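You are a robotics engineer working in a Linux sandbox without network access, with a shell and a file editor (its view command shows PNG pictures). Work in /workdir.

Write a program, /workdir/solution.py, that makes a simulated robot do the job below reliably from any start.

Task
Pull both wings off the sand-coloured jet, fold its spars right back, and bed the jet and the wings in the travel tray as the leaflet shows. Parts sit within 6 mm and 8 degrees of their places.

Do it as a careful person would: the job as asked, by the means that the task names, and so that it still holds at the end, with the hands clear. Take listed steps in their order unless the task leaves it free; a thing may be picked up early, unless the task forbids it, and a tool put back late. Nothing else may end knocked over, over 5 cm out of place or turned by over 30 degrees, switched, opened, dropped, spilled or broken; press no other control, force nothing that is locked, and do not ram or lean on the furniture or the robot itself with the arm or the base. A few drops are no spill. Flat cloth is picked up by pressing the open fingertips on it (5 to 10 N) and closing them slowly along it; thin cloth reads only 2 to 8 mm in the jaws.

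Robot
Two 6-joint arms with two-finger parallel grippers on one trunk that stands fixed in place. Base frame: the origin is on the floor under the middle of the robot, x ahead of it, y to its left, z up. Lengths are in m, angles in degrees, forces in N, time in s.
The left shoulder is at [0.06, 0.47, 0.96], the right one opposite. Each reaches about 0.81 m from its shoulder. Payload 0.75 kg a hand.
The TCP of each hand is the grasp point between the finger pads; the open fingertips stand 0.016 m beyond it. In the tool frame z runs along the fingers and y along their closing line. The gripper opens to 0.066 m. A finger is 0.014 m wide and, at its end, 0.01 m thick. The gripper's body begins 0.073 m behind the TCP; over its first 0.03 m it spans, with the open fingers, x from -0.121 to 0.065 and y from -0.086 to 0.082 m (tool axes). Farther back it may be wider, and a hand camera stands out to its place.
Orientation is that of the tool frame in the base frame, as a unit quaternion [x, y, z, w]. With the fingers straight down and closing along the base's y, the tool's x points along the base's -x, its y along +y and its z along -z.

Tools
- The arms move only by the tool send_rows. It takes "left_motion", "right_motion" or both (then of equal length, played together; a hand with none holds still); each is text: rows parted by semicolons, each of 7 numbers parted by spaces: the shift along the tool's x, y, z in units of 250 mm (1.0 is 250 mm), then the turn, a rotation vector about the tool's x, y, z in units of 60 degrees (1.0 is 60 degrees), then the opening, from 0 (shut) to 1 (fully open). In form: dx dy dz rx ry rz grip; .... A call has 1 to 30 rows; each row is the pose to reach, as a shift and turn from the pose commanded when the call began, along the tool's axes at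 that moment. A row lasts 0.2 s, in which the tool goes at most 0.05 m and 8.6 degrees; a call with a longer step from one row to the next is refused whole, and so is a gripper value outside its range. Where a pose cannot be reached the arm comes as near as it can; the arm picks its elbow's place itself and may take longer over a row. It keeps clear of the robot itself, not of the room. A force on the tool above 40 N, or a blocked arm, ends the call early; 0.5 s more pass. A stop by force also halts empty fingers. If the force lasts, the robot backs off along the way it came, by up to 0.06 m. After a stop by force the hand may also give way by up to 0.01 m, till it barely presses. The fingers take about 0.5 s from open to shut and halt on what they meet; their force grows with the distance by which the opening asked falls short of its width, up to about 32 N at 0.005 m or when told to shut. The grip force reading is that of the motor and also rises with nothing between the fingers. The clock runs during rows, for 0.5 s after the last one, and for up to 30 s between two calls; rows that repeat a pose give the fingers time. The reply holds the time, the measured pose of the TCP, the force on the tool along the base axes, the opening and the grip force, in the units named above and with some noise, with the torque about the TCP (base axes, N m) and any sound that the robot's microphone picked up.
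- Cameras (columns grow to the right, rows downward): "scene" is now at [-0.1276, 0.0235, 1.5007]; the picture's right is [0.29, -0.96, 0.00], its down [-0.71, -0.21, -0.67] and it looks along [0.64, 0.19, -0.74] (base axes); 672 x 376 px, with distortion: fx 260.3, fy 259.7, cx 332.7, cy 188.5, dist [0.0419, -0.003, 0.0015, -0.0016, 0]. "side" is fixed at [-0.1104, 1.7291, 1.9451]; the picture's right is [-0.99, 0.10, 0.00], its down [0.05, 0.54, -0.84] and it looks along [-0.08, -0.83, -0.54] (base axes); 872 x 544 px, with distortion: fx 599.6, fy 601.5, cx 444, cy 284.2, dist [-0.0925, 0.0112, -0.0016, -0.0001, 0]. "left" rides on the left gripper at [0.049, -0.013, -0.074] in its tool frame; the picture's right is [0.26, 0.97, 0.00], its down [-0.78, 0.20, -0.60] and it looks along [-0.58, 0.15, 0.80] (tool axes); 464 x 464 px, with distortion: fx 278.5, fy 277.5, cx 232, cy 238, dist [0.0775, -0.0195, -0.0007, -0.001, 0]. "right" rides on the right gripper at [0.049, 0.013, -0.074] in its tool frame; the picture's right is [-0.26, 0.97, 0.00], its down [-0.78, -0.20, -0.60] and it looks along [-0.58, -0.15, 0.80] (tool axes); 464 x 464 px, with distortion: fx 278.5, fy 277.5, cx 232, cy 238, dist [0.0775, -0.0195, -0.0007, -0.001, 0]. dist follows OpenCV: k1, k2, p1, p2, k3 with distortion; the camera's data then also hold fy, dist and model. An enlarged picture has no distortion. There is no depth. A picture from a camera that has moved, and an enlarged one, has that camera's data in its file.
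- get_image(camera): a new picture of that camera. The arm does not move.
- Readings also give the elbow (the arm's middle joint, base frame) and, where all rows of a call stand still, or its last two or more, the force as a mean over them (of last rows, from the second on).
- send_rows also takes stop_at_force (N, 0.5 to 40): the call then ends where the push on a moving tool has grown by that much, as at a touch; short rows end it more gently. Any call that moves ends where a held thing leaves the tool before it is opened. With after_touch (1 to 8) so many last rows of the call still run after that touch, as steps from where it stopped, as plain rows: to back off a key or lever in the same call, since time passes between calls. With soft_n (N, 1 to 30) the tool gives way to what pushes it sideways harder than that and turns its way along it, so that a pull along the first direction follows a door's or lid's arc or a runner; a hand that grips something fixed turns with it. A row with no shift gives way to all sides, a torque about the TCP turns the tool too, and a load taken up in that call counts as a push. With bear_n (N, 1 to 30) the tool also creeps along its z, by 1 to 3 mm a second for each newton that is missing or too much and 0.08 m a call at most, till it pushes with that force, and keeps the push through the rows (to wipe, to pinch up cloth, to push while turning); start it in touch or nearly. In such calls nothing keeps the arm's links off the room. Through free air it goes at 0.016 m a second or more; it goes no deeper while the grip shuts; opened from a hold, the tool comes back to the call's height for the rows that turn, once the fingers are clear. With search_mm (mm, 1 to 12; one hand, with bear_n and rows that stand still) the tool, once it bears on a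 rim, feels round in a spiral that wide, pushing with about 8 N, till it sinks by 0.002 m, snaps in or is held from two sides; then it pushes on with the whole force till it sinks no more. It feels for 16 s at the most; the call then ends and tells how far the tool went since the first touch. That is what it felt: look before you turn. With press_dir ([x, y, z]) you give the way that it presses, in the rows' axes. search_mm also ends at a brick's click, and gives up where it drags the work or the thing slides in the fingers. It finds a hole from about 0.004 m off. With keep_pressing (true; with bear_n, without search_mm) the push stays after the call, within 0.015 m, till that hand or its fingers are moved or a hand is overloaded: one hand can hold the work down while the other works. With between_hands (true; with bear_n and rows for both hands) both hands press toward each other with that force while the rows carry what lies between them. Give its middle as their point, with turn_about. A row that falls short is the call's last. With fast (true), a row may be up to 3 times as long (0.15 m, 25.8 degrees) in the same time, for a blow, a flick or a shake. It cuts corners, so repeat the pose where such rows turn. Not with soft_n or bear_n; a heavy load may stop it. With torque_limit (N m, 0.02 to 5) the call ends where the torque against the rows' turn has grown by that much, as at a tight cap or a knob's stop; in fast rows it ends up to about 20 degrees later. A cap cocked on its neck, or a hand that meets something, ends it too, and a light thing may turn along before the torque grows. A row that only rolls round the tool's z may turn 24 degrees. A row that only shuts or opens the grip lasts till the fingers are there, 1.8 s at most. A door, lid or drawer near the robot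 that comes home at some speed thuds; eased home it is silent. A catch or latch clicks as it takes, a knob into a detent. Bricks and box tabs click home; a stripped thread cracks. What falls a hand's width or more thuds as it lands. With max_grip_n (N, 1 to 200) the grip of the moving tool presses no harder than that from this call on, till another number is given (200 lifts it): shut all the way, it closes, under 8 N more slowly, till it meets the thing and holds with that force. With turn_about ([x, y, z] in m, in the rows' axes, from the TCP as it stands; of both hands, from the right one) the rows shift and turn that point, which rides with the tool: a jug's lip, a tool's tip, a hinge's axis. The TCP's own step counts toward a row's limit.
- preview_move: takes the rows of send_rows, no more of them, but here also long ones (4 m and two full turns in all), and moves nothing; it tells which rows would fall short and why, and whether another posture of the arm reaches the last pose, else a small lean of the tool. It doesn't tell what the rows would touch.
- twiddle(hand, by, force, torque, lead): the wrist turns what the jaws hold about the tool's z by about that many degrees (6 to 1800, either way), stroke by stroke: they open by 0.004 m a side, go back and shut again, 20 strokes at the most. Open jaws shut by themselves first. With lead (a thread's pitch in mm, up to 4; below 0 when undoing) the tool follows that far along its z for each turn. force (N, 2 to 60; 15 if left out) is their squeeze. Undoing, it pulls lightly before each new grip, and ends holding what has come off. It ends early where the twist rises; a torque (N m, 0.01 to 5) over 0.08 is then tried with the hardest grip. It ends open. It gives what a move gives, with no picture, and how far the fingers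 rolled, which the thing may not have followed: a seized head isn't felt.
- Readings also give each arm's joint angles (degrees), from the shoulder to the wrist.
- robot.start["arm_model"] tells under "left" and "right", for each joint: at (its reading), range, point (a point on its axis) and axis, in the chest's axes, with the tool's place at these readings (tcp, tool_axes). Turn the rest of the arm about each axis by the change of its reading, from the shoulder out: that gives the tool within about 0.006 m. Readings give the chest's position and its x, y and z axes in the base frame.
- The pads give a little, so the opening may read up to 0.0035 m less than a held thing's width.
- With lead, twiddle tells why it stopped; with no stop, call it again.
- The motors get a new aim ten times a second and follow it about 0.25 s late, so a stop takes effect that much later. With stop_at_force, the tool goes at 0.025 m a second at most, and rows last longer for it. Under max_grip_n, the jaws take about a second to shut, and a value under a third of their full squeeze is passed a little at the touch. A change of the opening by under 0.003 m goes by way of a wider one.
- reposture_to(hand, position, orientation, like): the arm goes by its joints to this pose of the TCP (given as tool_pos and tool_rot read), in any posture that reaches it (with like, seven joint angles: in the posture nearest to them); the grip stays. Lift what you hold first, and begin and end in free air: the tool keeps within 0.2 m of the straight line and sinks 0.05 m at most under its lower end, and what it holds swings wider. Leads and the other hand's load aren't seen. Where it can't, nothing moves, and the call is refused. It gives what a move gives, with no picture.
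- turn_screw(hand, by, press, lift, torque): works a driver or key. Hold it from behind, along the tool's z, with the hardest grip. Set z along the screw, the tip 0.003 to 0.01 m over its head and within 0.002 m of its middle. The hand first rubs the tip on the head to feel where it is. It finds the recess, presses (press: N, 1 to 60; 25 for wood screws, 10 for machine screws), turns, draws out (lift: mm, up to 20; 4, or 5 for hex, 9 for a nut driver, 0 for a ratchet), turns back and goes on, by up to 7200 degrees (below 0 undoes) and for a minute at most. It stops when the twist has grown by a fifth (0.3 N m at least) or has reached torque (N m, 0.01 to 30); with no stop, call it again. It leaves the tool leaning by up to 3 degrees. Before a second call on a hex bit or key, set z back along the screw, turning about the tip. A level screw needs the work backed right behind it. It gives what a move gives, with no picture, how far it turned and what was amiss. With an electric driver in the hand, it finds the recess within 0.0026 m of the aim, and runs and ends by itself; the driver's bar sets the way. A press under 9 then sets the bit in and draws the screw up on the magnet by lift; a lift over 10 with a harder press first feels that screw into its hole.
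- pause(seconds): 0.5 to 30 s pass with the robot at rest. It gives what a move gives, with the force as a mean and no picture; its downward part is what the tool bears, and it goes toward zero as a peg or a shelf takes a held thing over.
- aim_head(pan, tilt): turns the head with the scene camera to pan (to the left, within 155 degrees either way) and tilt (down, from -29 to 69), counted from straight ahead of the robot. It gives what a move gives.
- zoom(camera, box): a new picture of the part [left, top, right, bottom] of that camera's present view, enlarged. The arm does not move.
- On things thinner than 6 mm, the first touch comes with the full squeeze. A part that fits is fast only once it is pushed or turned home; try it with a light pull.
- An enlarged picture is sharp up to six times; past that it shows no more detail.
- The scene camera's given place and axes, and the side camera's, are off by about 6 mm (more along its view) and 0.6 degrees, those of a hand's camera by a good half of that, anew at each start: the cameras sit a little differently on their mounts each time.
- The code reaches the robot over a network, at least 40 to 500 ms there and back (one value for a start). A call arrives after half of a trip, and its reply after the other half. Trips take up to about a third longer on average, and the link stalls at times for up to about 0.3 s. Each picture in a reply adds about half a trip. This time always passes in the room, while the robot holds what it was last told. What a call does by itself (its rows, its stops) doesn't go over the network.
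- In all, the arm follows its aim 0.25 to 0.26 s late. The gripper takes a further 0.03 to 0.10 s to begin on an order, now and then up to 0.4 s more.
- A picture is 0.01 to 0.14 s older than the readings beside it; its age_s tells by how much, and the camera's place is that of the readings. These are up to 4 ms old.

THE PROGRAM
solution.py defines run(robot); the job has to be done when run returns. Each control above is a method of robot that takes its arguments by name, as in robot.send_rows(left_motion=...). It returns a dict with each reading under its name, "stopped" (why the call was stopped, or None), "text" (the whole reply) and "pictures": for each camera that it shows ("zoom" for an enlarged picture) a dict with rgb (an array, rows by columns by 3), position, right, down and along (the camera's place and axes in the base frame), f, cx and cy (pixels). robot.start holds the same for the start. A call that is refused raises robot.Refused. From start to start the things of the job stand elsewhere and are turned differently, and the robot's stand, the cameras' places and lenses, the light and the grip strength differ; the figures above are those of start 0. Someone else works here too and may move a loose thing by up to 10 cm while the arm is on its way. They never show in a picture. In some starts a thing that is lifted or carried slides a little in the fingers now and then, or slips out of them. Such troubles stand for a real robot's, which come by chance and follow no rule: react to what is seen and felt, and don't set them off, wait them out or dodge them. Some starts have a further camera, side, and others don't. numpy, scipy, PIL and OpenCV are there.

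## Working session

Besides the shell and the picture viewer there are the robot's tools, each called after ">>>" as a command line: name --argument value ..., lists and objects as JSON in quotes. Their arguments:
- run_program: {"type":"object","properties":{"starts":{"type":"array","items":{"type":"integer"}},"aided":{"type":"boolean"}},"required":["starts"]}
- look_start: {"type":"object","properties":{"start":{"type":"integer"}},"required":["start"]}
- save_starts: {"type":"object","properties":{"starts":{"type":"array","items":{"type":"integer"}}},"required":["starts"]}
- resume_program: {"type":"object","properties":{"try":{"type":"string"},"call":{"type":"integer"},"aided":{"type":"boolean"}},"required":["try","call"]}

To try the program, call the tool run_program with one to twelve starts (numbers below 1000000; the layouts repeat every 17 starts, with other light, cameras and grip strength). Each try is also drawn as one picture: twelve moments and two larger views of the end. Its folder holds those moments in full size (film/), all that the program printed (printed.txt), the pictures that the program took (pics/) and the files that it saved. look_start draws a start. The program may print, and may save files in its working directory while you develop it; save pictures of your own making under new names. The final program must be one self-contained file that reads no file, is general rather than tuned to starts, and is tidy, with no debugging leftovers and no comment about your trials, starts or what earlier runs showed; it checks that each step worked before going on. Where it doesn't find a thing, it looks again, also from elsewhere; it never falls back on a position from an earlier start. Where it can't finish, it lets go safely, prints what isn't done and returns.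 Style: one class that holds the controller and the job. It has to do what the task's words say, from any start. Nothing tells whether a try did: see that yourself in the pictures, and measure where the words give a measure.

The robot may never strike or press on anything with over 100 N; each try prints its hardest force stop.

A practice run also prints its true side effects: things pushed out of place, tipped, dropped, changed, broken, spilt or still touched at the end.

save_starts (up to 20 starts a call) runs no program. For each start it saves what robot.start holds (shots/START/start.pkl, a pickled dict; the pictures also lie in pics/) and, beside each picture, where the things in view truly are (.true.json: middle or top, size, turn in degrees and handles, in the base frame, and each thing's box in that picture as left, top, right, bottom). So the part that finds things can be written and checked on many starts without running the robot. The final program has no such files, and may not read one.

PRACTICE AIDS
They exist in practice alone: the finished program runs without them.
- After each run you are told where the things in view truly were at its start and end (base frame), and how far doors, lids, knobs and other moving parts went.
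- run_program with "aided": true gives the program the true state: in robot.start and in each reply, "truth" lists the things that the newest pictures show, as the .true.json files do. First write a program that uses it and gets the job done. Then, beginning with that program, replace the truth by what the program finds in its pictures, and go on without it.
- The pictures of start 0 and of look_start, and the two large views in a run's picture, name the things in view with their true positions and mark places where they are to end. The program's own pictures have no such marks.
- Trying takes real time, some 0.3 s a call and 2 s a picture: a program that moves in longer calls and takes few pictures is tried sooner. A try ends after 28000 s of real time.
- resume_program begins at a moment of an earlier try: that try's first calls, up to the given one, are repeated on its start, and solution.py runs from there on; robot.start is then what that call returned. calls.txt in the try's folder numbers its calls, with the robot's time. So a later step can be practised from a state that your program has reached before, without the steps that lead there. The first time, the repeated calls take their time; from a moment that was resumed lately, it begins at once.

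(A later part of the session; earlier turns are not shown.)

```bash
cd /workdir && cat src/40_robot.py src/50_look.py
```

```text
class Trouble(Exception):
    """A step did not work out."""


class NoWay(Trouble):
    """A step cannot be done as things stand."""


class JetPacker:
    """Controls both arms and does the job."""

    def __init__(self, robot):
        self.robot = robot
        self.reply = robot.start
        self.base = np.eye(4)
        self.head = np.eye(4)
        self.gains = {}
        self.wide = None
        self.tray = None
        self.jet = None
        self.wings = {}
        self.spars = {side: 0.0 for side in SIDES}
        self.failures, self.folds = Counter(), Counter()
        self.left, self.right = self.arms = self.new_arm("left", 1), self.new_arm("right", -1)

    # ------------------------------------------------------------ where the arms are

    def new_arm(self, name, side):
        arm = Record(name=name, side=side, shoulder=shift(60, side * 470, 960), errors=np.zeros(21),
                     doubt=np.diag(ARM_SPREAD ** 2.0), looked_from=None, load=None,
                     grip=None, hold=None, goal=None, opening=FULL_OPENING, parked=False,
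                     trim=np.zeros((2, 6)))
        arm.aim = self.reading(arm)
        arm.mount = inverse(arm.aim) @ read_view(self.reply["pictures"][name]).pose
        arm.camera = arm.mount
        return arm

    def reading(self, arm):
        return frame(Rotation.from_quat(self.reply[arm.name + "_tool_rot"]).as_matrix(),
                     1000 * np.array(self.reply[arm.name + "_tool_pos"]))

    def width(self, arm):
        return 1000 * self.reply[arm.name + "_width"]

    def force(self, arm):
        return np.array(self.reply[arm.name + "_ft_force"])

    def joints(self, arm):
        """The joint readings, refined by the tool's position, which is read more finely."""
        joints = np.delete(self.reply[arm.name + "_joint angles"], 2)
        joints[[0, 3, 5]] *= -arm.side
        spots = np.array([(arm.shoulder @ forward(joints + change))[:3, 3] for change in np.eye(7, 6, -1)])
        return joints + np.linalg.pinv((spots[1:] - spots[0]).T) @ (self.reading(arm)[:3, 3] - spots[0])

    def true_pose(self, arm, joints, errors=None):
        errors = arm.errors if errors is None else errors
        return (nudge(self.base @ arm.shoulder, errors[:6])
                @ forward(joints + errors[6:12] + errors[15:]) @ shift(*errors[12:15]))

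    def tool(self, arm):
        return self.true_pose(arm, self.joints(arm))

    def joints_for(self, arm, pose):
        """The joint readings at which the tool truly has this pose."""
        foot = nudge(self.base @ arm.shoulder, arm.errors[:6])
        return (backward(inverse(foot) @ pose @ shift(*-arm.errors[12:15]))
                - arm.errors[6:12] - arm.errors[15:])

    def reaches(self, arm, pose):
        joints = self.joints_for(arm, pose)
        return bool((joints > JOINT_LOW).all() and (joints < JOINT_HIGH).all())

    def learn(self, arm, slopes, step, noise):
        """A Kalman update of the arm's errors."""
        gain = arm.doubt @ slopes.T @ np.linalg.inv(slopes @ arm.doubt @ slopes.T + noise)
        arm.errors = arm.errors + gain @ step
        arm.doubt = arm.doubt - gain @ slopes @ arm.doubt
        arm.doubt = (arm.doubt + arm.doubt.T) / 2

    # ------------------------------------------------------------ moving

    def play(self, arm, aims, **options):
        """Send the arm through commanded poses. Tells whether it got to the end."""
        steps = []
        for last, aim in zip([arm.aim] + aims, aims):
            count = int(max(apart(last, aim) / (49, 8.4))) + 1
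            steps += [nudge(last, gap(last, aim) * (k + 1) / count) for k in range(count)]
        for first in range(0, len(steps), 30):
            rows = []
            for aim in steps[first:first + 30]:
                step = gap(np.eye(4), inverse(arm.aim) @ aim) / np.repeat([250, 60], 3)
                rows.append(" ".join(f"{value:.5f}" for value in (*step, arm.opening / FULL_OPENING)))
            self.reply = self.robot.send_rows(**{arm.name + "_motion": "; ".join(rows)}, **options)
            arm.aim = aim
            if self.reply["stopped"]:
                arm.aim, arm.goal = self.reading(arm), self.tool(arm)
                return False
        return True

    def move(self, arm, *poses, pace=25.0, **options):
        """Go along straight lines through poses; pace is the longest row. The command of a turning
        joint leads by its friction, and that of a resting joint only by its sag, or it would creep."""
        def command(joints, sense):
            lag = JOINT_LAG + arm.trim
            lag[:, 1] *= np.hypot(*(forward(joints) @ shift(z=-100))[:2, 3]) / 500
            return arm.shoulder @ forward(joints + lag.mean(0) + sense * (lag[1] - lag[0]) / 2)

        aims, last, before, sense = [], arm.goal, self.joints(arm), np.zeros(6)
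        for goal in poses:
            count = int(max(apart(last, goal) / (pace, min(6.0, 0.3 * pace + 1)))) + 1
            for part in np.arange(1, count + 1) / count:
                joints = self.joints_for(arm, nudge(last, part * gap(last, goal)))
                turning = np.abs(joints - before) > JOINT_CLOSE
                sense = np.where(turning, np.sign(joints - before), sense)
                before = np.where(turning, joints, before)
                aims.append(command(joints, sense))
            last = goal
        arm.goal = last
        if not self.play(arm, aims + aims[-1:] * 3 + [command(joints, 0)], **options):
            raise Trouble(f"the {arm.name} arm was stopped: {self.reply['stopped']}")
        return sense

    def settle(self, arm, pose, within=1.0, tries=6, pace=10.0):
        """Go to a pose and trim the command until the tool is there. Gives the distance left."""
        for _ in range(tries):
            sense = self.move(arm, pose, pace=pace)
            miss = self.joints_for(arm, pose) - self.joints(arm)
            arm.trim = np.clip(arm.trim + 0.7 * miss * [sense < 0, sense > 0], -1.5, 1.5)
            distance, angle = apart(self.tool(arm), pose)
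            if distance < within and angle < 0.6 * within + 0.2:
                break
        return distance

    def set_jaws(self, arm, opening, **options):
        arm.opening = float(np.clip(opening, 0, FULL_OPENING))
        self.play(arm, [arm.aim] * 2, **options)
        return self.width(arm)

    def route(self, arm, start, goal):
        """Tool poses between two poses, with the joints turning evenly and the tool not sagging."""
        first, last = self.joints_for(arm, start), self.joints_for(arm, goal)
        count = int(max(np.abs(last - first).max() / 5.5, apart(start, goal)[0] / 35)) + 1
        poses = []
        for part in np.arange(1, count + 1) / count:
            pose = self.true_pose(arm, first + part * (last - first))
            pose[2, 3] = max(pose[2, 3], start[2, 3] + part * (goal[2, 3] - start[2, 3]))
            poses.append(pose)
        return poses

    def travel(self, arm, goal, height=150.0, pace=45.0):
        """Go up to a safe height, across and down again."""
        ends = []
        for pose in (self.tool(arm), goal):
            raised = shift(z=max(0.0, height - pose[2, 3])) @ pose
            ends.append(self.true_pose(arm, np.clip(self.joints_for(arm, raised), JOINT_LOW, JOINT_HIGH)))
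        arm.trim, arm.goal, arm.parked = arm.trim / 2, self.tool(arm), False
        self.move(arm, ends[0], *self.route(arm, *ends), goal, pace=pace)

    def park(self, arm):
        """Take the arm out of the other arm's and the scene camera's way."""
        if not arm.parked:
            self.travel(arm, self.base @ shift(260, arm.side * 580, 1040) @ DOWN, height=200)
            arm.parked, arm.grip = True, None

    def begin(self, arm):
        """Raise the arm and park it by an absolute move, after which its command is known."""
        self.play(arm, [shift(z=max(0.0, 1040 - arm.aim[2, 3])) @ arm.aim])
        arm.aim, arm.parked = shift(260, arm.side * 580, 1040) @ DOWN, True
        self.reply = self.robot.reposture_to(
            hand=arm.name, position=list(arm.aim[:3, 3] / 1000),
            orientation=list(Rotation.from_matrix(arm.aim[:3, :3]).as_quat()))

    # ------------------------------------------------------------ looking

    def shoot(self, camera, box=None):
        if box is None:
            return read_view(self.robot.get_image(camera=camera)["pictures"][camera])
        return read_view(self.robot.zoom(camera=camera, box=[float(v) for v in box])["pictures"]["zoom"])

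    def balance(self, camera, view):
        gains = self.gains.get(camera)
        gains = colour_gains(view) if gains is None else gains
        self.gains[camera] = gains
        develop(view, np.ones(3) if gains is None else gains)

    def screens(self, *without):
        """The things on the board, as (pose, solids) pairs."""
        things = [thing for thing in (self.tray, self.jet, *self.wings.values())
                  if thing is not None and not any(thing is other for other in without)]
        return [(thing.pose, thing.solids) for thing in things]

    def grid_screens(self):
        return self.screens(self.tray) + [(self.tray.pose, TRAY_SPACE)]

    def register(self, view, spread, lost):
        """Fit a hand's view to the board; the fit's step corrects the tool's pose. Where the view
        may be lost by a square of the grid, it is first fitted to what does not repeat."""
        pivot = shift(*view.tool[:3, 3])

        def sighted(lines, things):
            groups = visible(view, lines, np.eye(4), self.grid_screens(), within=2.3 * view.pose[2, 3])
            for thing in things:
                if thing is None or any(thing is arm.load for arm in self.arms):
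                    continue
                groups += moved(thing.pose, visible(view, thing.edges, thing.pose, self.screens(), 0.5))
            return [(view, moved(inverse(pivot), groups))]

        start = pivot
        if lost:
            marks, reach = sighted(MAT_EDGES, (self.tray, self.jet)), np.linalg.cholesky(spread[:3, :3])
            fits = [align(shift(*reach @ step) @ pivot, marks, pivot, spread, (12, 8, 5, 3))
                    for step in product(range(-3, 4), range(-3, 4), (-1.3, 0, 1.3))
                    if np.linalg.norm(step) < 3.4]
            start = max(fits, key=lambda fit: fit.score).pose
        fit = align(start, sighted(GRID + MAT_EDGES, [self.tray]), pivot, spread, (5, 3, 2))
        fit.step = gap(pivot, pivot @ inverse(fit.pose) @ pivot)
        fit.good = fit.score > 0.4 and fit.support.sum() > 25
        if lost:
            check = align(fit.pose, marks, fit.pose, 1e-6 * np.eye(6), [3])
            fit.good &= check.score > 0.5 and check.support.sum() > 40
        return fit

    def find_workplace(self):
        """Find the board with the scene camera, and register that camera to it."""
        for pan, tilt in ((0, 48), (0, 40), (15, 50), (-15, 50)):
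            self.reply = self.robot.aim_head(pan=pan, tilt=tilt)
            self.wide = self.shoot("scene")
            develop(self.wide, np.ones(3))
            score, board = find_board(self.wide)
            if score < 0.25:
                continue
            self.base = self.head = inverse(board)
            self.tray = new_tray(TRAY_ON_MAT)
            for spans, groups, reaches in (([(-428, 428)], MAT_EDGES, (30, 20, 14, 9, 6, 4)),
                                           ([(-10, 428), (-428, -10)], GRID + MAT_EDGES, (5, 3, 2, 2))):
                views = [self.scene_view(rectangle((-168, 168), span, 0)) for span in spans]
                sightings = [(view, visible(view, groups, np.eye(4), self.grid_screens()))
                             for view in views]
                fit = align(np.eye(4), sightings, np.eye(4), np.diag([400.0] * 3 + [2, 2, 9]), reaches)
                self.head = inverse(fit.pose) @ self.head
            if fit.score > 0.3:
                eye = self.wide.pose[:3, 3]
                level = turn("z", heading(self.head))
                self.base = shift(*place(self.head, eye) - place(level, eye)) @ level
                return fit
        raise Trouble("the board with the tray is not to be seen")

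    def scene_view(self, points):
        """An enlarged picture from the scene camera that takes in these points."""
        pixels = project(self.wide, place(inverse(self.head), points))
        size = self.wide.size
        half = size / 2 * np.clip((np.ptp(pixels, axis=0) / size).max() * 1.05, 1 / 6, 1)
        middle = np.clip((pixels.min(0) + pixels.max(0)) / 2, half, size - half)
        view = self.shoot("scene", np.r_[middle - half, middle + half])
        view.pose = self.head @ view.pose
        self.balance("scene", view)
        for arm in (self.left, self.right):
            view.screens.append((self.tool(arm), hand_solids(arm.side, round(self.width(arm)))))
        return view

    def find_fingers(self, arm):
        """Measure where the hand's camera sits, from the outline of the open fingers."""
        view = self.shoot(arm.name)
        develop(view, np.ones(3))
        view.pose = np.eye(4)
        outline = moved(inverse(arm.mount), finger_edges(self.width(arm)))
        spread = np.diag([3.0, 3, 3, 0.3, 0.3, 0.3]) ** 2
        fits = [align(shift(x, y), [(view, outline)], np.eye(4), spread, (2.5, 1.5, 0.8))
                for x, y in product((-6, -3, 0, 3, 6), repeat=2)]
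        best = max(fits, key=lambda fit: fit.score)
        if best.score > 0.6:
            arm.camera = arm.mount @ inverse(best.pose)
        return best

    def hand_view(self, arm):
        """A picture from a hand's camera, registered to the board. It also calibrates the arm."""
        view = self.shoot(arm.name)
        joints = backward(inverse(arm.shoulder) @ view.pose @ inverse(arm.mount))
        if arm.looked_from is not None:
            stays = np.r_[np.ones(15), np.exp(-np.abs(joints - arm.looked_from).sum() / 60 - 0.05)
                          * np.ones(6)]
            arm.errors = arm.errors * stays
            arm.doubt = arm.doubt * np.outer(stays, stays) + np.diag((1 - stays ** 2) * ARM_SPREAD ** 2)
        arm.looked_from = joints

        def refresh():
            view.tool = self.true_pose(arm, joints)
            view.pose = view.tool @ arm.camera
            if arm.load is not None:
                arm.load.pose = view.tool @ arm.hold
            view.screens = [(view.tool, hand_solids(arm.side, round(self.width(arm)))[:2])]
            slopes = np.array([gap(view.tool, self.true_pose(arm, joints, arm.errors + 0.01 * change))
                               for change in np.eye(21)]).T / 0.01
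            return slopes, slopes @ arm.doubt @ slopes.T

        slopes, spread = refresh()
        self.balance(arm.name, view)
        before = arm.errors, arm.doubt
        if np.trace(spread[3:, 3:]) > 1.5 ** 2:
            spin = grid_turn(view)
            if spin is not None:
                self.learn(arm, slopes[3:], spin, 0.16 * np.eye(3))
                slopes, spread = refresh()
        view.fit = self.register(view, spread, lost=np.trace(spread[:3, :3]) > 6 ** 2)
        view.sure = view.fit.good
        if view.sure:
            noise = np.linalg.inv(view.fit.told + 1e-4 * np.eye(6))
            self.learn(arm, slopes, (spread + noise) @ np.linalg.solve(spread, view.fit.step), noise)
        else:
            arm.errors, arm.doubt = before
        refresh()
        return view

    def look_around(self, arm, point, bearings=(-55, 55, 0)):
        """Views of a point by a hand's camera from several sides, with the wrist turned each time."""
        views = []
        for bearing in bearings:
            poses, costs = [], []
            for angle, spin in product((15, 30, 45, 55), range(0, 360, 30)):
                sight = -slanted(self.bearing(arm, point) + bearing * min(1, 30 / angle), angle)
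                aimed = tool_at(point - 150 * sight, sight, slanted(spin, 90)) @ turn("y", 20)
                poses.append(shift(*point - 230 * sight - place(aimed, arm.camera[:3, 3])) @ aimed)
                twist = self.joints_for(arm, poses[-1])[5]
                costs.append(self.strain(arm, poses[-1]) + abs(angle - 30) / 20
                             + abs(twist - 1.4 * bearing) / 60 + max(0, 130 - poses[-1][2, 3]) / 10)
            if np.isfinite(min(costs)):
                arm.opening = FULL_OPENING
                self.travel(arm, poses[np.argmin(costs)], height=140)
                views.append(self.hand_view(arm))
        return [view for view in views if view.sure]

    def calibrate(self, arm, point):
        """Look at the board until the arm's errors are known. Gives the views."""
        self.find_fingers(arm)
        for shifted in ((0, 0, 0), (-60, 0, 0), (-40, 80 * arm.side, 0)):
            views = self.look_around(arm, point + shifted)
            if len(views) > 1:
                return views
            arm.errors, arm.doubt = np.zeros(21), np.diag(ARM_SPREAD ** 2.0)
        raise Trouble(f"the {arm.name} hand's camera does not make out the board")
```

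```bash
cd /workdir && cat src/60_find.py src/70_plan.py
```

```text
    # ------------------------------------------------------------ finding the things

    def fit(self, thing, views, spread, reaches=(6, 3, 2), prior=None):
        """Fit a thing, from where it is believed to be, to some views."""
        others = self.screens(thing)
        backdrops = self.screens(thing, self.tray)
        prior = thing.pose if prior is None else prior
        fit = Record(pose=thing.pose)
        for stage in (reaches[:-1], reaches[-1:]):
            own = [] if "wing" in thing.name else [(fit.pose, thing.solids)]
            sightings = [(view, visible(view, thing.edges, fit.pose, others + own, 0.5, backdrops))
                         for view in views]
            fit = align(fit.pose, sightings, prior, np.diag(np.square(spread)), stage)
        return fit

    def find_jet(self, views):
        """Look for the jet all over the board, and measure its spars."""
        self.jet, self.wings = None, {}
        evidence = [(view, view.sand * unscreened(view, [(np.eye(4), LEAFLET_SPACE)])) for view in views]
        options = []
        for _, pose in search(evidence, JET_PLAN, 52, 4, range(0, 360, 4)):
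            pose[2, 3] = self.ground(pose[:3, 3])
            jet = new_jet(pose, self.spars)
            options.append(self.fit(jet, views, (15, 15, 2, 1.5, 1.5, 8), (9, 6, 3, 2)))
        best = max(options, key=lambda fit: (fit.support - 0.25).sum())
        if best.score > 0.3 and best.support.sum() > 40:
            self.jet = new_jet(best.pose, self.spars)
            self.jet.score = best.score
            self.measure_spars(views)

    def measure_spars(self, views):
        """Measure the spars' angles. Tells which spars were seen."""
        jet, seen = self.jet, []
        screens = self.screens(jet) + [(jet.pose, JET_SOLIDS)]

        def worth(side, angle):
            outline = moved(spar_frame(side, angle), SPAR_EDGES)
            sightings = [(view, visible(view, outline, jet.pose, screens, 0)) for view in views]
            return (align(jet.pose, sightings, jet.pose, 1e-6 * np.eye(6), [2.5]).support - 0.25).sum()

        for side in SIDES:
            angle = max(np.arange(0, SPAR_FOLD + 1, 3), key=lambda angle: worth(side, angle))
            angle = max(angle + np.arange(-2, 2.1, 0.5), key=lambda angle: worth(side, angle))
            if worth(side, angle) > 4:
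                jet.spars[side] = angle
                seen.append(side)
        jet.solids = new_jet(jet.pose, jet.spars).solids
        return seen

    def find_wings(self, views):
        """Look for both wings all over the board, either way up, the plainer one first."""
        self.wings = {}
        for _ in SIDES:
            screens = self.screens(self.tray) + [(np.eye(4), LEAFLET_SPACE)]
            evidence = {face: [(view, colour * unscreened(view, screens + [(self.tray.pose, tray)]))
                               for view in views for colour in [view.sand if face > 0 else view.grey]]
                        for face, tray in ((1, TRAY_WALLS), (-1, TRAY_SPACE))}
            options = [self.weigh_wing(*guess, views, evidence) for guess in self.wing_guesses(evidence)]
            best = max(options, key=lambda wing: wing.worth)
            self.options = options
            if best.worth > 0.25:
                self.wings[best.side] = best

    def wing_guesses(self, evidence):
        """Rough poses of the wings not yet found, and whether a wing would rest level there."""
        guesses, found = [], []
        for side in SIDES.keys() - self.wings.keys():
            guesses.append((side, self.tray.pose @ WING_BEDS[side], True))
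            if self.jet is not None:
                on_spar = spar_frame(side, self.spars[side]) @ WING_ON_SPAR @ handed(side)
                guesses.append((side, self.jet.pose @ on_spar, True))
            for face, height in ((1, WING_ON_MAT), (-1, WING_ON_MAT), (1, 25), (-1, 25), (1, 48)):
                flip = turn("x", 90 - 90 * face)
                outline = place(flip @ handed(side), [(x, y, 0) for x, y in WING])
                shapes = [(outline * (1.12, 1.25, 1), -0.5), (outline, 1)]
                found += [(score, side, pose @ flip, height)
                          for score, pose in search(evidence[face], shapes, height, 4)]
        top = max(score for score, *_ in found)
        for score, side, pose, height in found:
            if score > 0.5 * top:
                guesses += [(side, pose, level) for level in {False, height == WING_ON_MAT}]
        return guesses

    def weigh_wing(self, side, pose, level, views, evidence):
        """A wing fitted from a guess, with what speaks for it: its colour, edges and seams."""
        wing = new_wing(side, pose)
        fit = self.fit(wing, views, (10, 10, 0.5, 0.4, 0.4, 8) if level else (12, 12, 12, 10, 10, 10),
                       (8, 5, 3, 2))
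        wing.pose, wing.level, wing.score = fit.pose, level, fit.score
        face = place(wing.pose @ handed(side), WING_FACE)
        cover = sum(sample(picture, project(view, face)).mean()
                    for view, picture in evidence[1 if wing.pose[2, 2] > 0 else -1])
        wing.worth = (cover + min((fit.support - 0.3).sum() / 60, 8 * cover)) * (1.1 if level else 1)
        wing.worth -= 0.1 * max(0, -8 - face[:, 2].min())
        return wing

    def ground(self, point):
        """The height of what lies under a point: the tray's floor, the mat or the table."""
        if (np.abs(place(inverse(self.tray.pose), point)[:2]) < TRAY).all():
            return TRAY_FLOOR
        return 0.0 if (np.abs(point[:2]) < MAT).all() else -10.0

    def follow(self, arm, thing, with_scene=False, doubt=3.0):
        """Look at a thing with a hand's camera and correct its pose, and the hold on it."""
        views = [self.hand_view(arm)]
        if with_scene:
            views.append(self.scene_view(place(thing.pose, corners_of(thing))))
        resting = thing is not arm.load and lean(thing.pose) < 1.5 and doubt <= 3
        spread = doubt * np.array([1, 1, 0.3, 0.3, 0.3, 1] if resting else [1] * 6)
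        fit = self.fit(thing, views, spread, (2.5 * doubt, 4, 2.5, 1.5))
        if fit.score < 0.35 or fit.support.sum() < 12:
            raise Trouble(f"the {thing.name} is not where it should be")
        thing.pose = fit.pose
        if thing is arm.load:
            arm.hold = inverse(views[0].tool) @ fit.pose
        return fit

    def overview(self):
        """Park the arms and take enlarged pictures of both halves of the board."""
        for arm in self.arms:
            self.park(arm)
        return [self.scene_view(rectangle((-200, 230), span, 20)) for span in ((-30, 470), (-440, 20))]

    def start_up(self):
        for arm in self.arms:
            self.begin(arm)
        self.find_workplace()
        self.find_jet(self.overview())
        self.calibrate(self.right, self.tray.pose[:3, 3] + (-20, 60, 0))
        self.park(self.right)
        self.calibrate(self.left, np.array([0.0, 230, 0]))

    def survey(self):
        """Find all things anew. Where the scene camera leaves a doubt, look with a hand's too."""
        views = self.overview()
        self.tray.pose = self.fit(self.tray, views, (3, 3, 0.1, 0.05, 0.05, 1)).pose
        self.find_jet(views)
        self.find_wings(views)
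        doubtful = [wing for wing in self.wings.values() if not wing.level or wing.score < 0.5]
        if doubtful or len(self.wings) < 2:
            for thing in doubtful or [self.jet]:
                point = thing.pose[:3, 3] if thing else np.array([0.0, 200, 0])
                arm = self.left if place(inverse(self.base), point)[1] > 0 else self.right
                self.clear_the_way(arm)
                views += self.look_around(arm, point, (-55, 55))
            self.find_jet(views)
            self.find_wings(views)

    # ------------------------------------------------------------ planning

    def strain(self, arm, poses):
        """What it costs an arm to take these poses: more near its limits, endless beyond them."""
        joints = self.joints_for(arm, poses)
        room = np.minimum(joints - JOINT_LOW, JOINT_HIGH - joints)
        return np.where(room > 0, 1.5 * np.clip(1 - room / 25, 0, 1) ** 2, np.inf).sum(-1)

    def obstacles(self, *without):
        """Points on the leaflet and on the things."""
        return np.vstack([skin_of(*screen) for screen in
                          [(np.eye(4), LEAFLET_SPACE), *self.screens(*without)]])

    def crowding(self, arm, poses, opening, obstacles):
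        """What it costs a hand to pass these poses: more near things, endless where it touches."""
        solids = hand_solids(arm.side, round(opening))
        body, room = np.vstack([each.corners for each in solids[2:]]), np.inf
        for pose in poses:
            near = obstacles[np.abs(obstacles - pose[:3, 3]).max(1) < 220]
            room = min(room, clearance(pose, solids[:2], near), clearance(pose, solids[2:], near) - 3,
                       place(pose, body)[:, 2].min() - 10)
            if room < 0.5 or self.tip_height(pose, opening) < -5:
                return np.inf
        return max(0.0, 7 - room) / 3

    def tip_height(self, pose, opening):
        return min(tip[2] - self.ground(tip) for tip in fingertips(pose, opening))

    def free_spots(self, thing):
        """The poses on the mat at which a thing can be set down clear of the others."""
        if thing is self.jet:
            poses, probes = spots_on_mat(WHEELS, 0), corners_of(thing)
            scale, margin = (1, 1, 1), 14
        else:
            feet = place(handed(thing.side), [(-35, -40, 0), (-25, 40, 0), (25, -40, 0), (25, 20, 0)])
            poses = spots_on_mat(feet, WING_ON_MAT)
            probes = place(handed(thing.side), [*WING_FACE[::12], *[(x, y, 0) for x, y in WING]])
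            scale, margin = (1, 1, 0), 24
        others = np.vstack([self.obstacles(thing), skin_of(self.tray.pose, TRAY_SPACE)])
        tree = cKDTree(np.unique(np.round(others * scale / 4), axis=0) * 4)
        distances = tree.query(spread_over(poses, probes) * scale, distance_upper_bound=margin)[0]
        return poses[np.isinf(distances).all(1)]

    def stops(self, thing):
        """The free spots that lie between the arms."""
        spots = self.free_spots(thing)
        x, y, _ = place(inverse(self.base), spots[:, :3, 3]).T
        return spots[np.hypot(x - 60, np.abs(y) + 470) < (820 if thing is self.jet else 690)]

    def grips_for(self, thing):
        if thing is self.jet:
            return fin_grips()
        height = thing.pose[2, 3] - self.ground(thing.pose[:3, 3])
        return wing_grips(thing.side, np.sign(thing.pose[2, 2]), np.clip(height, WING_ON_MAT, 5))

    def plan(self, thing, goals, wishes=0.0, stops=(), grips=None):
        """The first leg, as (arm, grip, pose), of the cheapest way to bring a thing to one of some
        goals, each with its cost. On the way it may be set down at stops and taken up anew."""
        options = list(product(self.arms, grips or self.grips_for(thing)))
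        held = [(arm, Record(**{**vars(arm.grip), "pose": inverse(arm.hold)}))
                for arm in self.arms if arm.load is thing]
        options = held + options
        poses = np.array([thing.pose, *goals, *stops])
        final = np.r_[np.inf, wishes + np.zeros(len(goals)), np.full(len(stops), np.inf)]
        cost = np.array([self.strain(arm, poses @ grip.pose)
                         + self.strain(arm, shift(z=35) @ poses @ grip.pose) / 2
                         + grip.cost / 2 + self.failures[arm.name, grip.key] for arm, grip in options])
        if held:
            cost[:, 0] = np.r_[0, np.full(len(options) - 1, np.inf)]
        obstacles, checked = self.obstacles(thing), {(0, 0)} if held else set()
        for _ in range(1500):
            chain = cheapest_chain(cost, final)
            if not chain:
                break
            fresh = [link for link in chain if link not in checked]
            for option, spot in fresh:
                arm, grip = options[option]
                way_in = [poses[spot] @ grip.pose @ shift(z=-back) for back in (0, 12, 30)]
                opening = grip.width + 7 if spot == chain[-1][1] else grip.opening
                cost[option, spot] += self.crowding(arm, way_in, opening, obstacles)
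                checked.add((option, spot))
            if not fresh:
                (arm, grip), goal = options[chain[1][0]], poses[chain[1][1]]
                if thing is not self.jet or self.jet_path(arm, grip.pose, thing.pose, goal):
                    return arm, grip, goal
                cost[chain[1]] = np.inf
        raise NoWay(f"no way was found to move the {thing.name}")

    def jet_path(self, arm, grip, start, goal):
        """Poses that take the jet low and level from above its start to above its goal, or None."""
        low = all(self.ground(point) <= 0 for pose in (start, goal) for point in place(pose, WHEELS))
        start, goal = (shift(z=(22 if low else 48) - pose[2, 3]) @ levelled(pose) for pose in (start, goal))
        short = (heading(goal) - heading(start) + 180) % 360 - 180
        obstacles = self.obstacles(self.jet, *self.wings_on_jet())
        for swing, back in product((short, short - np.copysign(360, short)), (0, WRIST)):
            pivot = shift(*place(grip, (0, 0, -back)))
            step = np.r_[gap(start @ pivot, goal @ pivot)[:3], 0, 0, swing]
            count = int(max(np.linalg.norm(step[:3]) / 30, abs(swing) / 6)) + 1
            path = [nudge(start @ pivot, step * k / count) @ inverse(pivot) for k in range(count + 1)]
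            tools = np.array(path) @ grip
            if (np.isfinite(self.strain(arm, tools)).all()
                    and np.abs(np.diff(self.joints_for(arm, tools), axis=0)).max() < 40
                    and all(clearance(pose, self.jet.solids, obstacles) > 5 for pose in path[1::2])):
                return path
        return None

    def wings_on_jet(self):
        """The wings that the jet bears, the highest first."""
        def borne(wing):
            skin = skin_of(wing.pose, wing.solids)
            skin = skin[skin[:, 2] > self.jet.pose[2, 3] + 28]
            return len(skin) and clearance(self.jet.pose, self.jet.solids, skin - 3 * UP) < 4

        return sorted(filter(borne, self.wings.values()), key=lambda wing: -wing.pose[2, 3])

    def way_off(self, wing):
        """The shift that frees a wing from the jet: along its span where it is on a spar, else the
        one in which it rubs least."""
        jet, skin = self.jet, skin_of(wing.pose, wing.solids)[::3]
        span = (wing.pose @ handed(wing.side) @ turn("z", -WING_SWEEP))[:3, 0]

        def rooms(way):
            return np.array([clearance(jet.pose, jet.solids, skin + way * step) for step in range(4, 140, 4)])

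        ways = [UP] + [slanted(bearing, angle) for bearing in range(0, 360, 20) for angle in (50, 87)]
        if clearance(jet.pose, jet.solids[len(JET_SOLIDS):], skin) < -0.5:
            ways = [unit(span * (1, 1, 0))]
        way = min(ways, key=lambda way: np.clip(3 - rooms(way), 0, None).sum())
        return way * (4 * (rooms(way) < 8).sum() + 20)

    def finger_path(self, points, fronts, obstacles):
        """An arm, and the poses in which its shut fingers touch some points in turn: with their
        side, from the given fronts, or with their tips where the fronts are None."""
        finger, best = skin_of(np.eye(4), hand_solids(1, 0)[:2]), (np.inf, None, None)
        for arm, angle, spin in product(self.arms, (0, 12, 24, 34, 42, 50), range(0, 360, 30)):
            upright = tool_at(np.zeros(3), -slanted(self.bearing(arm, points[0]), angle), slanted(spin, 90))
            skin = place(upright, finger)
            if fronts is None:
                tips = points - skin[skin[:, 2].argmin()] * (0.5, 0.5, 1)
            else:
                side = skin[np.abs(skin[:, 2] - 7) < 3]
                tips = points - 7 * UP - (side @ fronts.T).min(0)[:, None] * fronts
            path = [shift(*tip) @ upright for tip in tips]
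            cost = (angle / 30) ** 2 + self.strain(arm, np.array([*path, shift(z=40) @ path[0]])).max()
            if cost < best[0]:
                cost += self.crowding(arm, path[::4], 0, obstacles)
                best = min(best, (cost, arm, path), key=lambda choice: choice[0])
        if best[1] is None:
            raise NoWay("the fingers cannot get there")
        return best[1:]

    def bearing(self, arm, point):
        """The direction from a point to an arm's shoulder."""
        x, y, _ = (self.base @ arm.shoulder)[:3, 3] - point
        return np.degrees(np.arctan2(y, x))

    def meeting(self, giver, taker):
        """Where a held wing can pass to the other hand, and that hand's grip on its top."""
        wing = giver.load
        giving = skin_of(inverse(giver.hold), hand_solids(giver.side, round(self.width(giver))))
        poses = np.array([self.base @ shift(x, y, 1020) @ turn("z", swivel) @ turn("x", tilt + giver.side * 90)
                          @ turn("z", spin) for x, y, swivel, tilt, spin in
                          product((300, 380), (-60, 0, 60), (-20, 0, 20), (-25, 0, 25), range(0, 360, 30))])
        given = self.strain(giver, poses @ inverse(giver.hold))
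        given += self.strain(giver, poses @ inverse(giver.hold) @ shift(z=-70))
        given += np.abs(self.joints_for(giver, poses @ inverse(giver.hold))[:, 5]) / 200
        best = (np.inf, None, None)
        for grip in wing_grips(wing.side, 1, 6):
            room = clearance(grip.pose, hand_solids(taker.side, round(grip.opening)), giving)
            cost = given + grip.cost + max(0, 18 - room) / 4 + self.failures[taker.name, grip.key]
            cost += sum(self.strain(taker, poses @ grip.pose @ shift(z=-back)) for back in (0, 70))
            if room > 6:
                best = min(best, (cost.min(), poses[cost.argmin()], grip), key=lambda choice: choice[0])
        if best[1] is None:
            raise NoWay(f"the {wing.name} cannot be handed over")
        return best[1:]
```

```bash
cd /workdir && cat src/80_skills.py src/90_job.py dev/expbase.py dev/t36.py dev/lib.py dev/truth.py
```

```text
    # ------------------------------------------------------------ handling

    def pick(self, arm, thing, grip):
        """Take a thing by a grip, and look at it twice on the way in."""
        def target(back=0.0):
            return thing.pose @ grip.pose @ shift(z=-back)

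        arm.opening, arm.grip = grip.opening, grip
        self.travel(arm, target(80))
        self.follow(arm, thing)
        self.settle(arm, target(35), within=3, tries=2, pace=20)
        self.follow(arm, thing)
        self.settle(arm, target(12), within=1.5, tries=4)
        if self.tip_height(target(), grip.opening) < 1.5:
            self.move(arm, target(), shift(z=-5) @ target(), pace=4)
        else:
            self.settle(arm, target(), within=1.2, tries=4, pace=5)
        self.close_on(arm, thing, grip)

    def close_on(self, arm, thing, grip):
        self.set_jaws(arm, 0, max_grip_n=grip.force)
        if abs(self.width(arm) - grip.width) > max(1.4, 0.17 * grip.width):
            raise Trouble(f"the fingers missed the {thing.name}")
        arm.load, arm.grip, arm.hold = thing, grip, inverse(self.tool(arm)) @ thing.pose

    def release(self, arm, back=45.0):
        """Open just enough, and draw the hand back."""
        arm.load = None
        self.set_jaws(arm, self.width(arm) + (7 if self.width(arm) > 15 else 20))
        self.move(arm, arm.goal @ shift(z=-12), pace=5)
        self.move(arm, arm.goal @ shift(z=12 - back), pace=15)

    def holding(self, arm, pose, height=0.0):
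        """The tool's pose that brings what it holds to a pose, or some height above it."""
        return shift(z=height) @ pose @ inverse(arm.hold)

    def lift(self, arm, height):
        self.move(arm, shift(z=height) @ self.tool(arm), pace=6)
        self.follow(arm, arm.load)

    def hover(self, arm, goal, height, within):
        """Bring the held thing over its goal, by sight, till none of it is off to the side."""
        thing = arm.load
        for _ in range(5):
            self.settle(arm, self.holding(arm, goal, height), within=0.6 * within, tries=8)
            self.follow(arm, thing, with_scene=thing is self.jet)
            miss = place(thing.pose, corners_of(thing)) - place(goal, corners_of(thing))
            if np.abs(miss[:, :2]).max() < within:
                break

    def set_wing_down(self, arm, goal):
        """Carry the held wing to a spot on the mat or to its bed, and let go."""
        self.travel(arm, self.holding(arm, goal, 40))
        self.follow(arm, arm.load)
        if self.ground(goal[:3, 3]) > 0:
            self.hover(arm, goal, max(0, 30 - goal[2, 3]), 1.0)
            self.settle(arm, self.holding(arm, goal, 1), within=0.8, tries=5, pace=3)
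        else:
            self.settle(arm, self.holding(arm, goal, 12), within=3, tries=2)
            height = max(0.5, -self.tip_height(self.holding(arm, goal), self.width(arm)))
            self.settle(arm, self.holding(arm, goal, height), within=2, tries=2, pace=4)
        self.release(arm)

    def set_jet_down(self, arm, goal):
        """Carry the held jet low and level to a spot on the mat or to its bed, and let go."""
        jet, bedding = self.jet, self.ground(goal[:3, 3]) > 0
        path = self.jet_path(arm, inverse(arm.hold), jet.pose, goal)
        if path is None:
            raise Trouble("there is no room to carry the jet")
        self.lift(arm, min(20, path[0][2, 3] - jet.pose[2, 3]))
        for stage in [path[:1]] + [path[first:first + 6] for first in range(1, len(path), 6)]:
            self.move(arm, *[self.holding(arm, pose) for pose in stage], pace=14)
            self.follow(arm, jet, with_scene=bedding)
        if bedding:
            self.hover(arm, goal, 14, 1.5)
        self.settle(arm, self.holding(arm, goal, 3), within=1.5, tries=3, pace=4)
        self.move(arm, self.holding(arm, goal, -1), pace=3)
        self.release(arm, 60)

    def deliver(self, thing, goals, wishes=0.0, stops=()):
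        """Do the next leg of a thing's way: take it unless it is held, carry it, set it down."""
        arm, grip, goal = self.plan(thing, goals, wishes, stops)
        self.clear_the_way(arm)
        if arm.load is not thing:
            self.pick(arm, thing, grip)
            if thing is not self.jet:
                self.lift(arm, 30)
        if thing is self.jet:
            self.set_jet_down(arm, goal)
        else:
            self.set_wing_down(arm, goal)

    def clear_the_way(self, arm):
        for other in self.arms:
            if other is not arm:
                self.park(other)

    def take_off(self, wing):
        """Pull a wing off the jet and lay it aside. Where that is out of reach, move the jet."""
        way = self.way_off(wing)
        try:
            arm, grip, _ = self.plan(wing, [shift(*way) @ wing.pose])
        except NoWay:
            self.bring_jet_nearer(wing, way)
            return
        self.clear_the_way(arm)
        self.pick(arm, wing, grip)
        self.follow(arm, wing)
        self.move(arm, shift(*self.way_off(wing)) @ self.tool(arm), pace=5)
        self.follow(arm, wing)
        self.lift(arm, 25)
        self.lay_aside(wing)

    def lay_aside(self, wing):
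        """Lay a wing on the mat, away from the room that the jet needs next to the tray."""
        spots = self.free_spots(wing)
        if wing.pose[2, 2] < 0:
            spots = spots @ turn("x", 180)
        self.deliver(wing, spots, (400 - spots[:, 1, 3]) / 100 + np.abs(spots[:, 0, 3] + 60) / 100)

    def bring_jet_nearer(self, wing, way):
        """Set the jet where a wing can be pulled off it with ease."""
        spots = self.free_spots(self.jet)
        ends = [inverse(self.jet.pose) @ pose for pose in (wing.pose, shift(*way) @ wing.pose)]
        ease = np.min([grip.cost + sum(self.strain(self.left, spots @ end @ grip.pose) for end in ends)
                       for grip in wing_grips(wing.side, np.sign(wing.pose[2, 2]), 5, [5])], axis=0)
        moves = np.array([apart(self.jet.pose, spot) @ (0.01, 0.02) for spot in spots])
        self.deliver(self.jet, spots, 3 * ease + moves)

    def fold(self, side):
        """Push a spar back with the shut fingers."""
        jet = self.jet
        spars = np.array([jet.pose @ spar_frame(side, angle) for angle in
                          np.linspace(jet.spars[side] - 12, SPAR_FOLD + 5 + 3 * self.folds[side], 9)])
        arm, path = self.finger_path(spread_over(spars, [SPAR_TOUCH])[:, 0], spars[:, :3, :3] @ SPAR_FRONT,
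                                     np.vstack([self.obstacles(jet), skin_of(jet.pose, JET_SOLIDS)]))
        path = self.reach_with_fingers(arm, jet, path)
        self.settle(arm, path[0], within=1.5, tries=3, pace=5)
        self.folds[side] += 1
        self.move(arm, *path[1:], pace=4)
        self.move(arm, path[-2], path[-2] @ shift(z=-60), pace=10)

    def reach_with_fingers(self, arm, thing, path):
        """Bring the shut fingers over the start of a path. Gives the path as the thing is seen."""
        self.clear_the_way(arm)
        before, arm.opening = thing.pose, FULL_OPENING
        self.travel(arm, path[0] @ shift(z=-70))
        self.follow(arm, thing)
        self.set_jaws(arm, 0)
        path = [thing.pose @ inverse(before) @ pose for pose in path]
        self.settle(arm, shift(z=18) @ path[0], within=2, tries=3)
        return path

    def drag(self, wing):
        """Slide a wing that cannot be gripped to an easier place, with the fingertips on it."""
        obstacles = self.obstacles(wing)

        def ease(way):
            rooms = [clearance(shift(*part * way) @ wing.pose, wing.solids, obstacles) for part in (0.3, 0.6, 1)]
            return sum(rooms) - np.linalg.norm(wing.pose[:2, 3] + way[:2] - (-60, 120))

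        way = max((60 * slanted(bearing, 90) for bearing in range(0, 360, 15)), key=ease)
        points = place(wing.pose @ handed(wing.side), [(x, -6 - 0.2 * x, 0) for x in (-45, -12, 25)])
        for point in sorted(points, key=lambda point: -point @ way):
            with suppress(NoWay):
                arm, path = self.finger_path(point + 3 * UP + np.outer(np.linspace(0, 1, 5), way), None, obstacles)
                path = self.reach_with_fingers(arm, wing, path)
                self.move(arm, path[0], *[shift(z=-9) @ pose for pose in path], pace=4)
                self.move(arm, path[-1] @ shift(z=-50), pace=10)
                return
        raise NoWay(f"the {wing.name} is out of reach")

    def turn_over(self, wing):
        """Turn an upside-down wing over by passing it from one hand to the other."""
        grips = wing_grips(wing.side, -1, WING_ON_MAT, [22])
        giver, grip, _ = self.plan(wing, [shift(z=30) @ wing.pose], grips=grips)
        taker = self.left if giver is self.right else self.right
        self.clear_the_way(giver)
        self.pick(giver, wing, grip)
        self.lift(giver, 30)
        pose, grip = self.meeting(giver, taker)
        self.travel(giver, self.holding(giver, pose), height=220, pace=30)
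        taker.opening, taker.grip = grip.opening, grip
        wing.pose = self.tool(giver) @ giver.hold
        self.travel(taker, wing.pose @ grip.pose @ shift(z=-80), height=220)
        for back in (40, 15, 0):
            self.follow(taker, wing, doubt=8 if back == 40 else 3)
            self.settle(taker, wing.pose @ grip.pose @ shift(z=-back), within=1.5, tries=4)
        self.close_on(taker, wing, grip)
        self.release(giver, 70)
        self.park(giver)
        self.follow(taker, wing)
        self.stow(wing)

    def beds(self, thing):
        """A thing's place in the tray, and its cost. Where the hand has no room, a wing may be let
        go at the height of the pegs, or a little aslant."""
        if thing is self.jet:
            return [self.tray.pose @ JET_BED], 0.0
        bed, ways = self.tray.pose @ WING_BEDS[thing.side], list(product((0, 4, 7), (0, -4, 4, -8, 8)))
        return ([bed @ shift(z=height + 0.3 * abs(roll)) @ turn("x", roll) for height, roll in ways],
                np.array([0.6 * height + 0.7 * abs(roll) for height, roll in ways]))

    # ------------------------------------------------------------ the job

    def bedded(self, thing, slack=1.0):
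        if thing is None:
            return False
        distance, angle = apart(self.beds(thing)[0][0], thing.pose)
        return distance < 4 * slack and angle < (2.5 if thing is self.jet else 5) * slack

    def unfolded(self):
        return [side for side in SIDES if self.jet.spars[side] < SPAR_FOLD - 1.5 - self.folds[side] / 2]

    def undone(self):
        """What is left to do, in words."""
        if self.jet is None:
            return ["the jet was not found"]
        return ([f"the {SIDES[side]} spar is not folded" for side in self.unfolded()]
                + ["the jet is not in its bed"] * (not self.bedded(self.jet))
                + [f"the {name} wing is not in its bed" for side, name in SIDES.items()
                   if not self.bedded(self.wings.get(side))])

    def next_steps(self):
        """The steps that may come next, the best first."""
        if self.jet is None:
            return []
        if self.wings_on_jet():
            return [partial(self.take_off, wing) for wing in self.wings_on_jet()]
        if self.unfolded():
            return [partial(self.fold, side) for side in self.unfolded()]
        if not self.bedded(self.jet):
            return [partial(self.stow, self.jet)]
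        loose = sorted((wing for wing in self.wings.values() if not self.bedded(wing)),
                       key=lambda wing: (-round(wing.pose[2, 3] / 5), wing.pose[1, 3]))
        return ([partial(self.stow if wing.pose[2, 2] > 0 else self.turn_over, wing) for wing in loose]
                + [partial(self.drag, wing) for wing in loose])

    def stow(self, thing):
        self.deliver(thing, *self.beds(thing), self.stops(thing))

    def recover(self):
        """After a step that failed, lower what is still held, let go and draw back."""
        for arm in self.arms:
            if arm.parked:
                continue
            if arm.grip is not None:
                self.failures[arm.name, arm.grip.key] += 1
            arm.goal = self.tool(arm)
            if arm.load is not None and self.width(arm) > 1:
                held = place(arm.goal @ arm.hold, corners_of(arm.load))
                height = min(point[2] - self.ground(point) for point in held)
                with suppress(Trouble):
                    self.move(arm, shift(z=-max(0, height - 2)) @ arm.goal, pace=6, stop_at_force=12)
            with suppress(Trouble):
                self.release(arm)

    def work(self):
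        self.start_up()
        for _ in range(MOST_STEPS):
            try:
                self.survey()
                if not self.undone():
                    print("Done: the spars are folded, and the jet and both wings are in the tray.")
                    return
                for step in self.next_steps():
                    with suppress(NoWay):
                        step()
                        break
            except (Trouble, self.robot.Refused) as trouble:
                print(f"Trying again: {trouble}.")
                self.recover()
        self.survey()
        print("Not done: " + "; ".join(self.undone()) + ".")


def run(robot):
    JetPacker(robot).work()


# ======== development only
import pickle
np.set_printoptions(precision=1, suppress=True, linewidth=200)
class Spy:
    def __init__(s, robot): s._r=robot; s.start=robot.start; s.Refused=robot.Refused; s.truth={}; s.note(robot.start); s.n=0
    def note(s, r):
        t=r.get('truth')
        if t: s.truth.update({x['name']:x for x in (t if isinstance(t,list) else t['things'])})
    def __getattr__(s, k):
        def f(**kw):
            r=getattr(s._r,k)(**kw); s.note(r); s.n+=1
            if r.get('stopped'): print('   STOPPED',k,r['stopped'])
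            if 'sound' in r.get('text',''): print('   SOUND',[l for l in r['text'].split('\n') if 'sound' in l])
            return r
        return f
class Exp(JetPacker):
    def __init__(s, robot):
        s.log=[]; s.moves=[]; super().__init__(Spy(robot))
    def B(s): return np.array(s.robot.truth['travel board']['centre'])*1e3+[0,0,3]
    def tr(s, name):
        t=[v for k,v in s.robot.truth.items() if name in k][0]
        return np.array(t['centre'])*1e3-s.B(), t.get('yaw',0)+90, t.get('tilt',0), t.get('now')
    def tpose(s, name):
        c,yaw,_,_=s.tr(name)
        if name=='jet': c[2]-=50
        return shift(*c)@turn('z',yaw)
    def say(s, tag, arm=None):
        o=f'[{s.robot.n}] {tag}'
        if arm: T=s.tool(arm); o+=f' tool {T[:3,3]} F {s.force(arm)} w {s.width(arm):.1f} gf {s.reply[arm.name+"_gripper_force"]}'
        for k,t in s.robot.truth.items():
            if 'spar' in k: o+=f' | {k[0]}spar {t["now"]}'
            elif 'sand' in k: o+=f' | {k[14]} {np.round(np.array(t["centre"])*1e3-s.B()).astype(int)} {t["yaw"]+90:.0f} t{t["tilt"]}'
        print(o)
    def keep(s, view, tag):
        s.log.append(dict(tag=tag,n=s.robot.n,truth=dict(s.robot.truth),rgb=view.rgb.astype(np.uint8),pose=view.pose,focus=view.focus,middle=view.middle,bend=view.bend,tool=getattr(view,'tool',None),read={k:v for k,v in s.reply.items() if k not in('pictures','text','truth')},tools=[s.tool(s.left),s.tool(s.right)]))
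        return view
    def look(s, arm, tag):
        v=s.keep(s.hand_view(arm),tag); print(f'   look {len(s.log)-1} {tag} {v.fit.score:.2f} n{v.fit.support.sum():.0f}',v.fit.step); return v
    def scene(s, c, r, tag):
        return s.keep(s.scene_view(np.array(c)+[[x*r,y*r,0] for x in(-1,1) for y in(-1,1)]),tag)
    def save(s): pickle.dump(s.log,open('log.pkl','wb')); pickle.dump(s.moves,open('moves.pkl','wb'))
    def play(s, arm, aims, **k):
        a0=arm.aim; r0=s.reading(arm); ok=super().play(arm,aims,**k); J=lambda T: backward(inverse(arm.shoulder)@T)
        s.moves.append(dict(n=s.robot.n,arm=arm.name,aim0=J(a0),aim=J(arm.aim),read0=J(r0),read=s.joints(arm),rows=len(aims),F=s.force(arm),A=arm.aim,R=s.reading(arm))); return ok
def run(robot):
    e=Exp(robot)
    try: experiment(e)
    finally: e.save()
from lib import *
from truth import truth
np.set_printoptions(precision=0)
def world(s):
    st=pickle.load(open(f'/workdir/shots/{s}/start.pkl','rb'))
    p=JetPacker(Record(start=st)); T=truth(s); B=np.array(T['travel board']['centre'])*1e3+[0,0,3]
    p.base=shift(*-B); p.tray=new_tray(TRAY_ON_MAT)
    j=T['sand-coloured jet']; p.jet=new_jet(shift(*(np.array(j['centre'])*1e3-B)[:2])@turn('z',j['yaw']+90),p.spars)
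    for side,n in SIDES.items():
        w=T.get(f'sand-coloured {n} wing')
        if w: p.wings[side]=new_wing(side,shift(*(np.array(w['centre'])*1e3-B))@turn('z',w['yaw']+90)@turn('x',180*(w['tilt']>90)))
    return p
def show(arm,grip,goal): return f'{arm.name[0]}{grip.key[1:]}->{goal[:3,3]}{heading(goal):.0f}'+(f' t{lean(goal):.0f}' if lean(goal)>1 else '')
def deliver(p,thing,goals,wishes=0.,stops=()):
    t=time.time(); arm,grip,goal=p.plan(thing,goals,wishes,stops); print('    ',thing.name,show(arm,grip,goal),'%.1fs'%(time.time()-t))
    if thing is p.jet:
        for w in p.wings_on_jet(): w.pose=goal@inverse(thing.pose)@w.pose
    thing.pose=goal; arm.load=None
def take_off(p,wing):
    way=p.way_off(wing)
    try: arm,grip,g=p.plan(wing,[shift(*way)@wing.pose])
    except NoWay: print('     nearer',way); p.bring_jet_nearer(wing,way); return
    print('     off',wing.name,way,show(arm,grip,g)); wing.pose=shift(z=25)@g; arm.load,arm.grip,arm.hold=wing,grip,inverse(grip.pose); p.lay_aside(wing)
def reach(p,arm,thing,path):
    print('     fingers',thing.name,arm.name,'lean %.0f'%lean(path[0]),path[-1][:3,3]-path[0][:3,3])
    if thing is not p.jet: thing.pose=shift(*(path[-1][:3,3]-path[0][:3,3]))@thing.pose
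    return path
def fold(p,side):
    _fold(p,side); p.spars[side]=48; p.jet.solids=new_jet(p.jet.pose,p.spars).solids
_fold=JetPacker.fold
def turn_over(p,wing):
    grips=wing_grips(wing.side, -1, WING_ON_MAT, [22])
    giver, grip, _ = p.plan(wing, [shift(z=30) @ wing.pose], grips=grips); taker=p.right if giver is p.left else p.left
    giver.load,giver.grip,giver.hold=wing,grip,inverse(grip.pose); p.reply=dict(p.reply,left_width=grip.width/1e3)
    pose,g=p.meeting(giver,taker); print('     flip',grip.key,g.key,p.joints_for(giver,pose@grip.pose),p.joints_for(taker,pose@g.pose)); giver.load=None; wing.pose=pose
    taker.load,taker.grip,taker.hold=wing,g,inverse(g.pose); p.stow(wing)
if __name__=='__main__':
  JetPacker.deliver=deliver; JetPacker.take_off=take_off; JetPacker.fold=fold; JetPacker.turn_over=turn_over
  JetPacker.reach_with_fingers=reach; JetPacker.move=JetPacker.settle=lambda *a,**k:0
  for s in map(int,sys.argv[1:]):
    p=world(s); print(s,-p.base[:2,3])
    for k in range(14):
        if not p.undone(): break
        for st in p.next_steps():
            try: st(); break
            except NoWay as e: print('    NOWAY',e)
        else: break
import glob,pickle,sys,time,json
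for f in sorted(glob.glob('/workdir/src/*.py')): pass
_src=''.join(open(f).read() for f in sorted(glob.glob('/workdir/src/*.py')))
open('/tmp/sol.py','w').write(_src); exec(compile(_src,'/tmp/sol.py','exec'))
np.set_printoptions(precision=2, suppress=True, linewidth=200)
from showlog import grid
def things(t): return {x['name']:x for x in (t if isinstance(t,list) else t['things'])}
def overlay(view,items,S=1,gamma=0.8):
    im=(255*(np.clip(view.rgb,0,255)/255)**gamma).astype(np.uint8)
    if S!=1: im=cv2.resize(im,None,fx=S,fy=S,interpolation=cv2.INTER_CUBIC)
    for groups,pose,col in items:
        for g in groups:
            for u in project(view,place(pose,g.points)): cv2.circle(im,tuple(np.round(((u+.5)*S-.5)*16).astype(int)),14,col,-1,cv2.LINE_AA,4)
    return im
def make_fake(s,L):
    st=pickle.load(open(f'/workdir/shots/{s}/start.pkl','rb'))
    class R:
        start=st
        def aim_head(self,**k): return L[0]['read']
    class P(JetPacker):
        queue=[]
        def shoot(self,camera,box=None):
            p=L[self.queue.pop(0)]; self.reply=p['read']; return read_view(p)
    return P(R())
import json
def truth(s):
    seen={}
    for c in ['scene','left','right','side']:
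        try: d=json.load(open(f'/workdir/shots/{s}/pics/000_{c}.true.json'))
        except: continue
        for t in d['things']: seen.setdefault(t['name'],t)
    return seen
```

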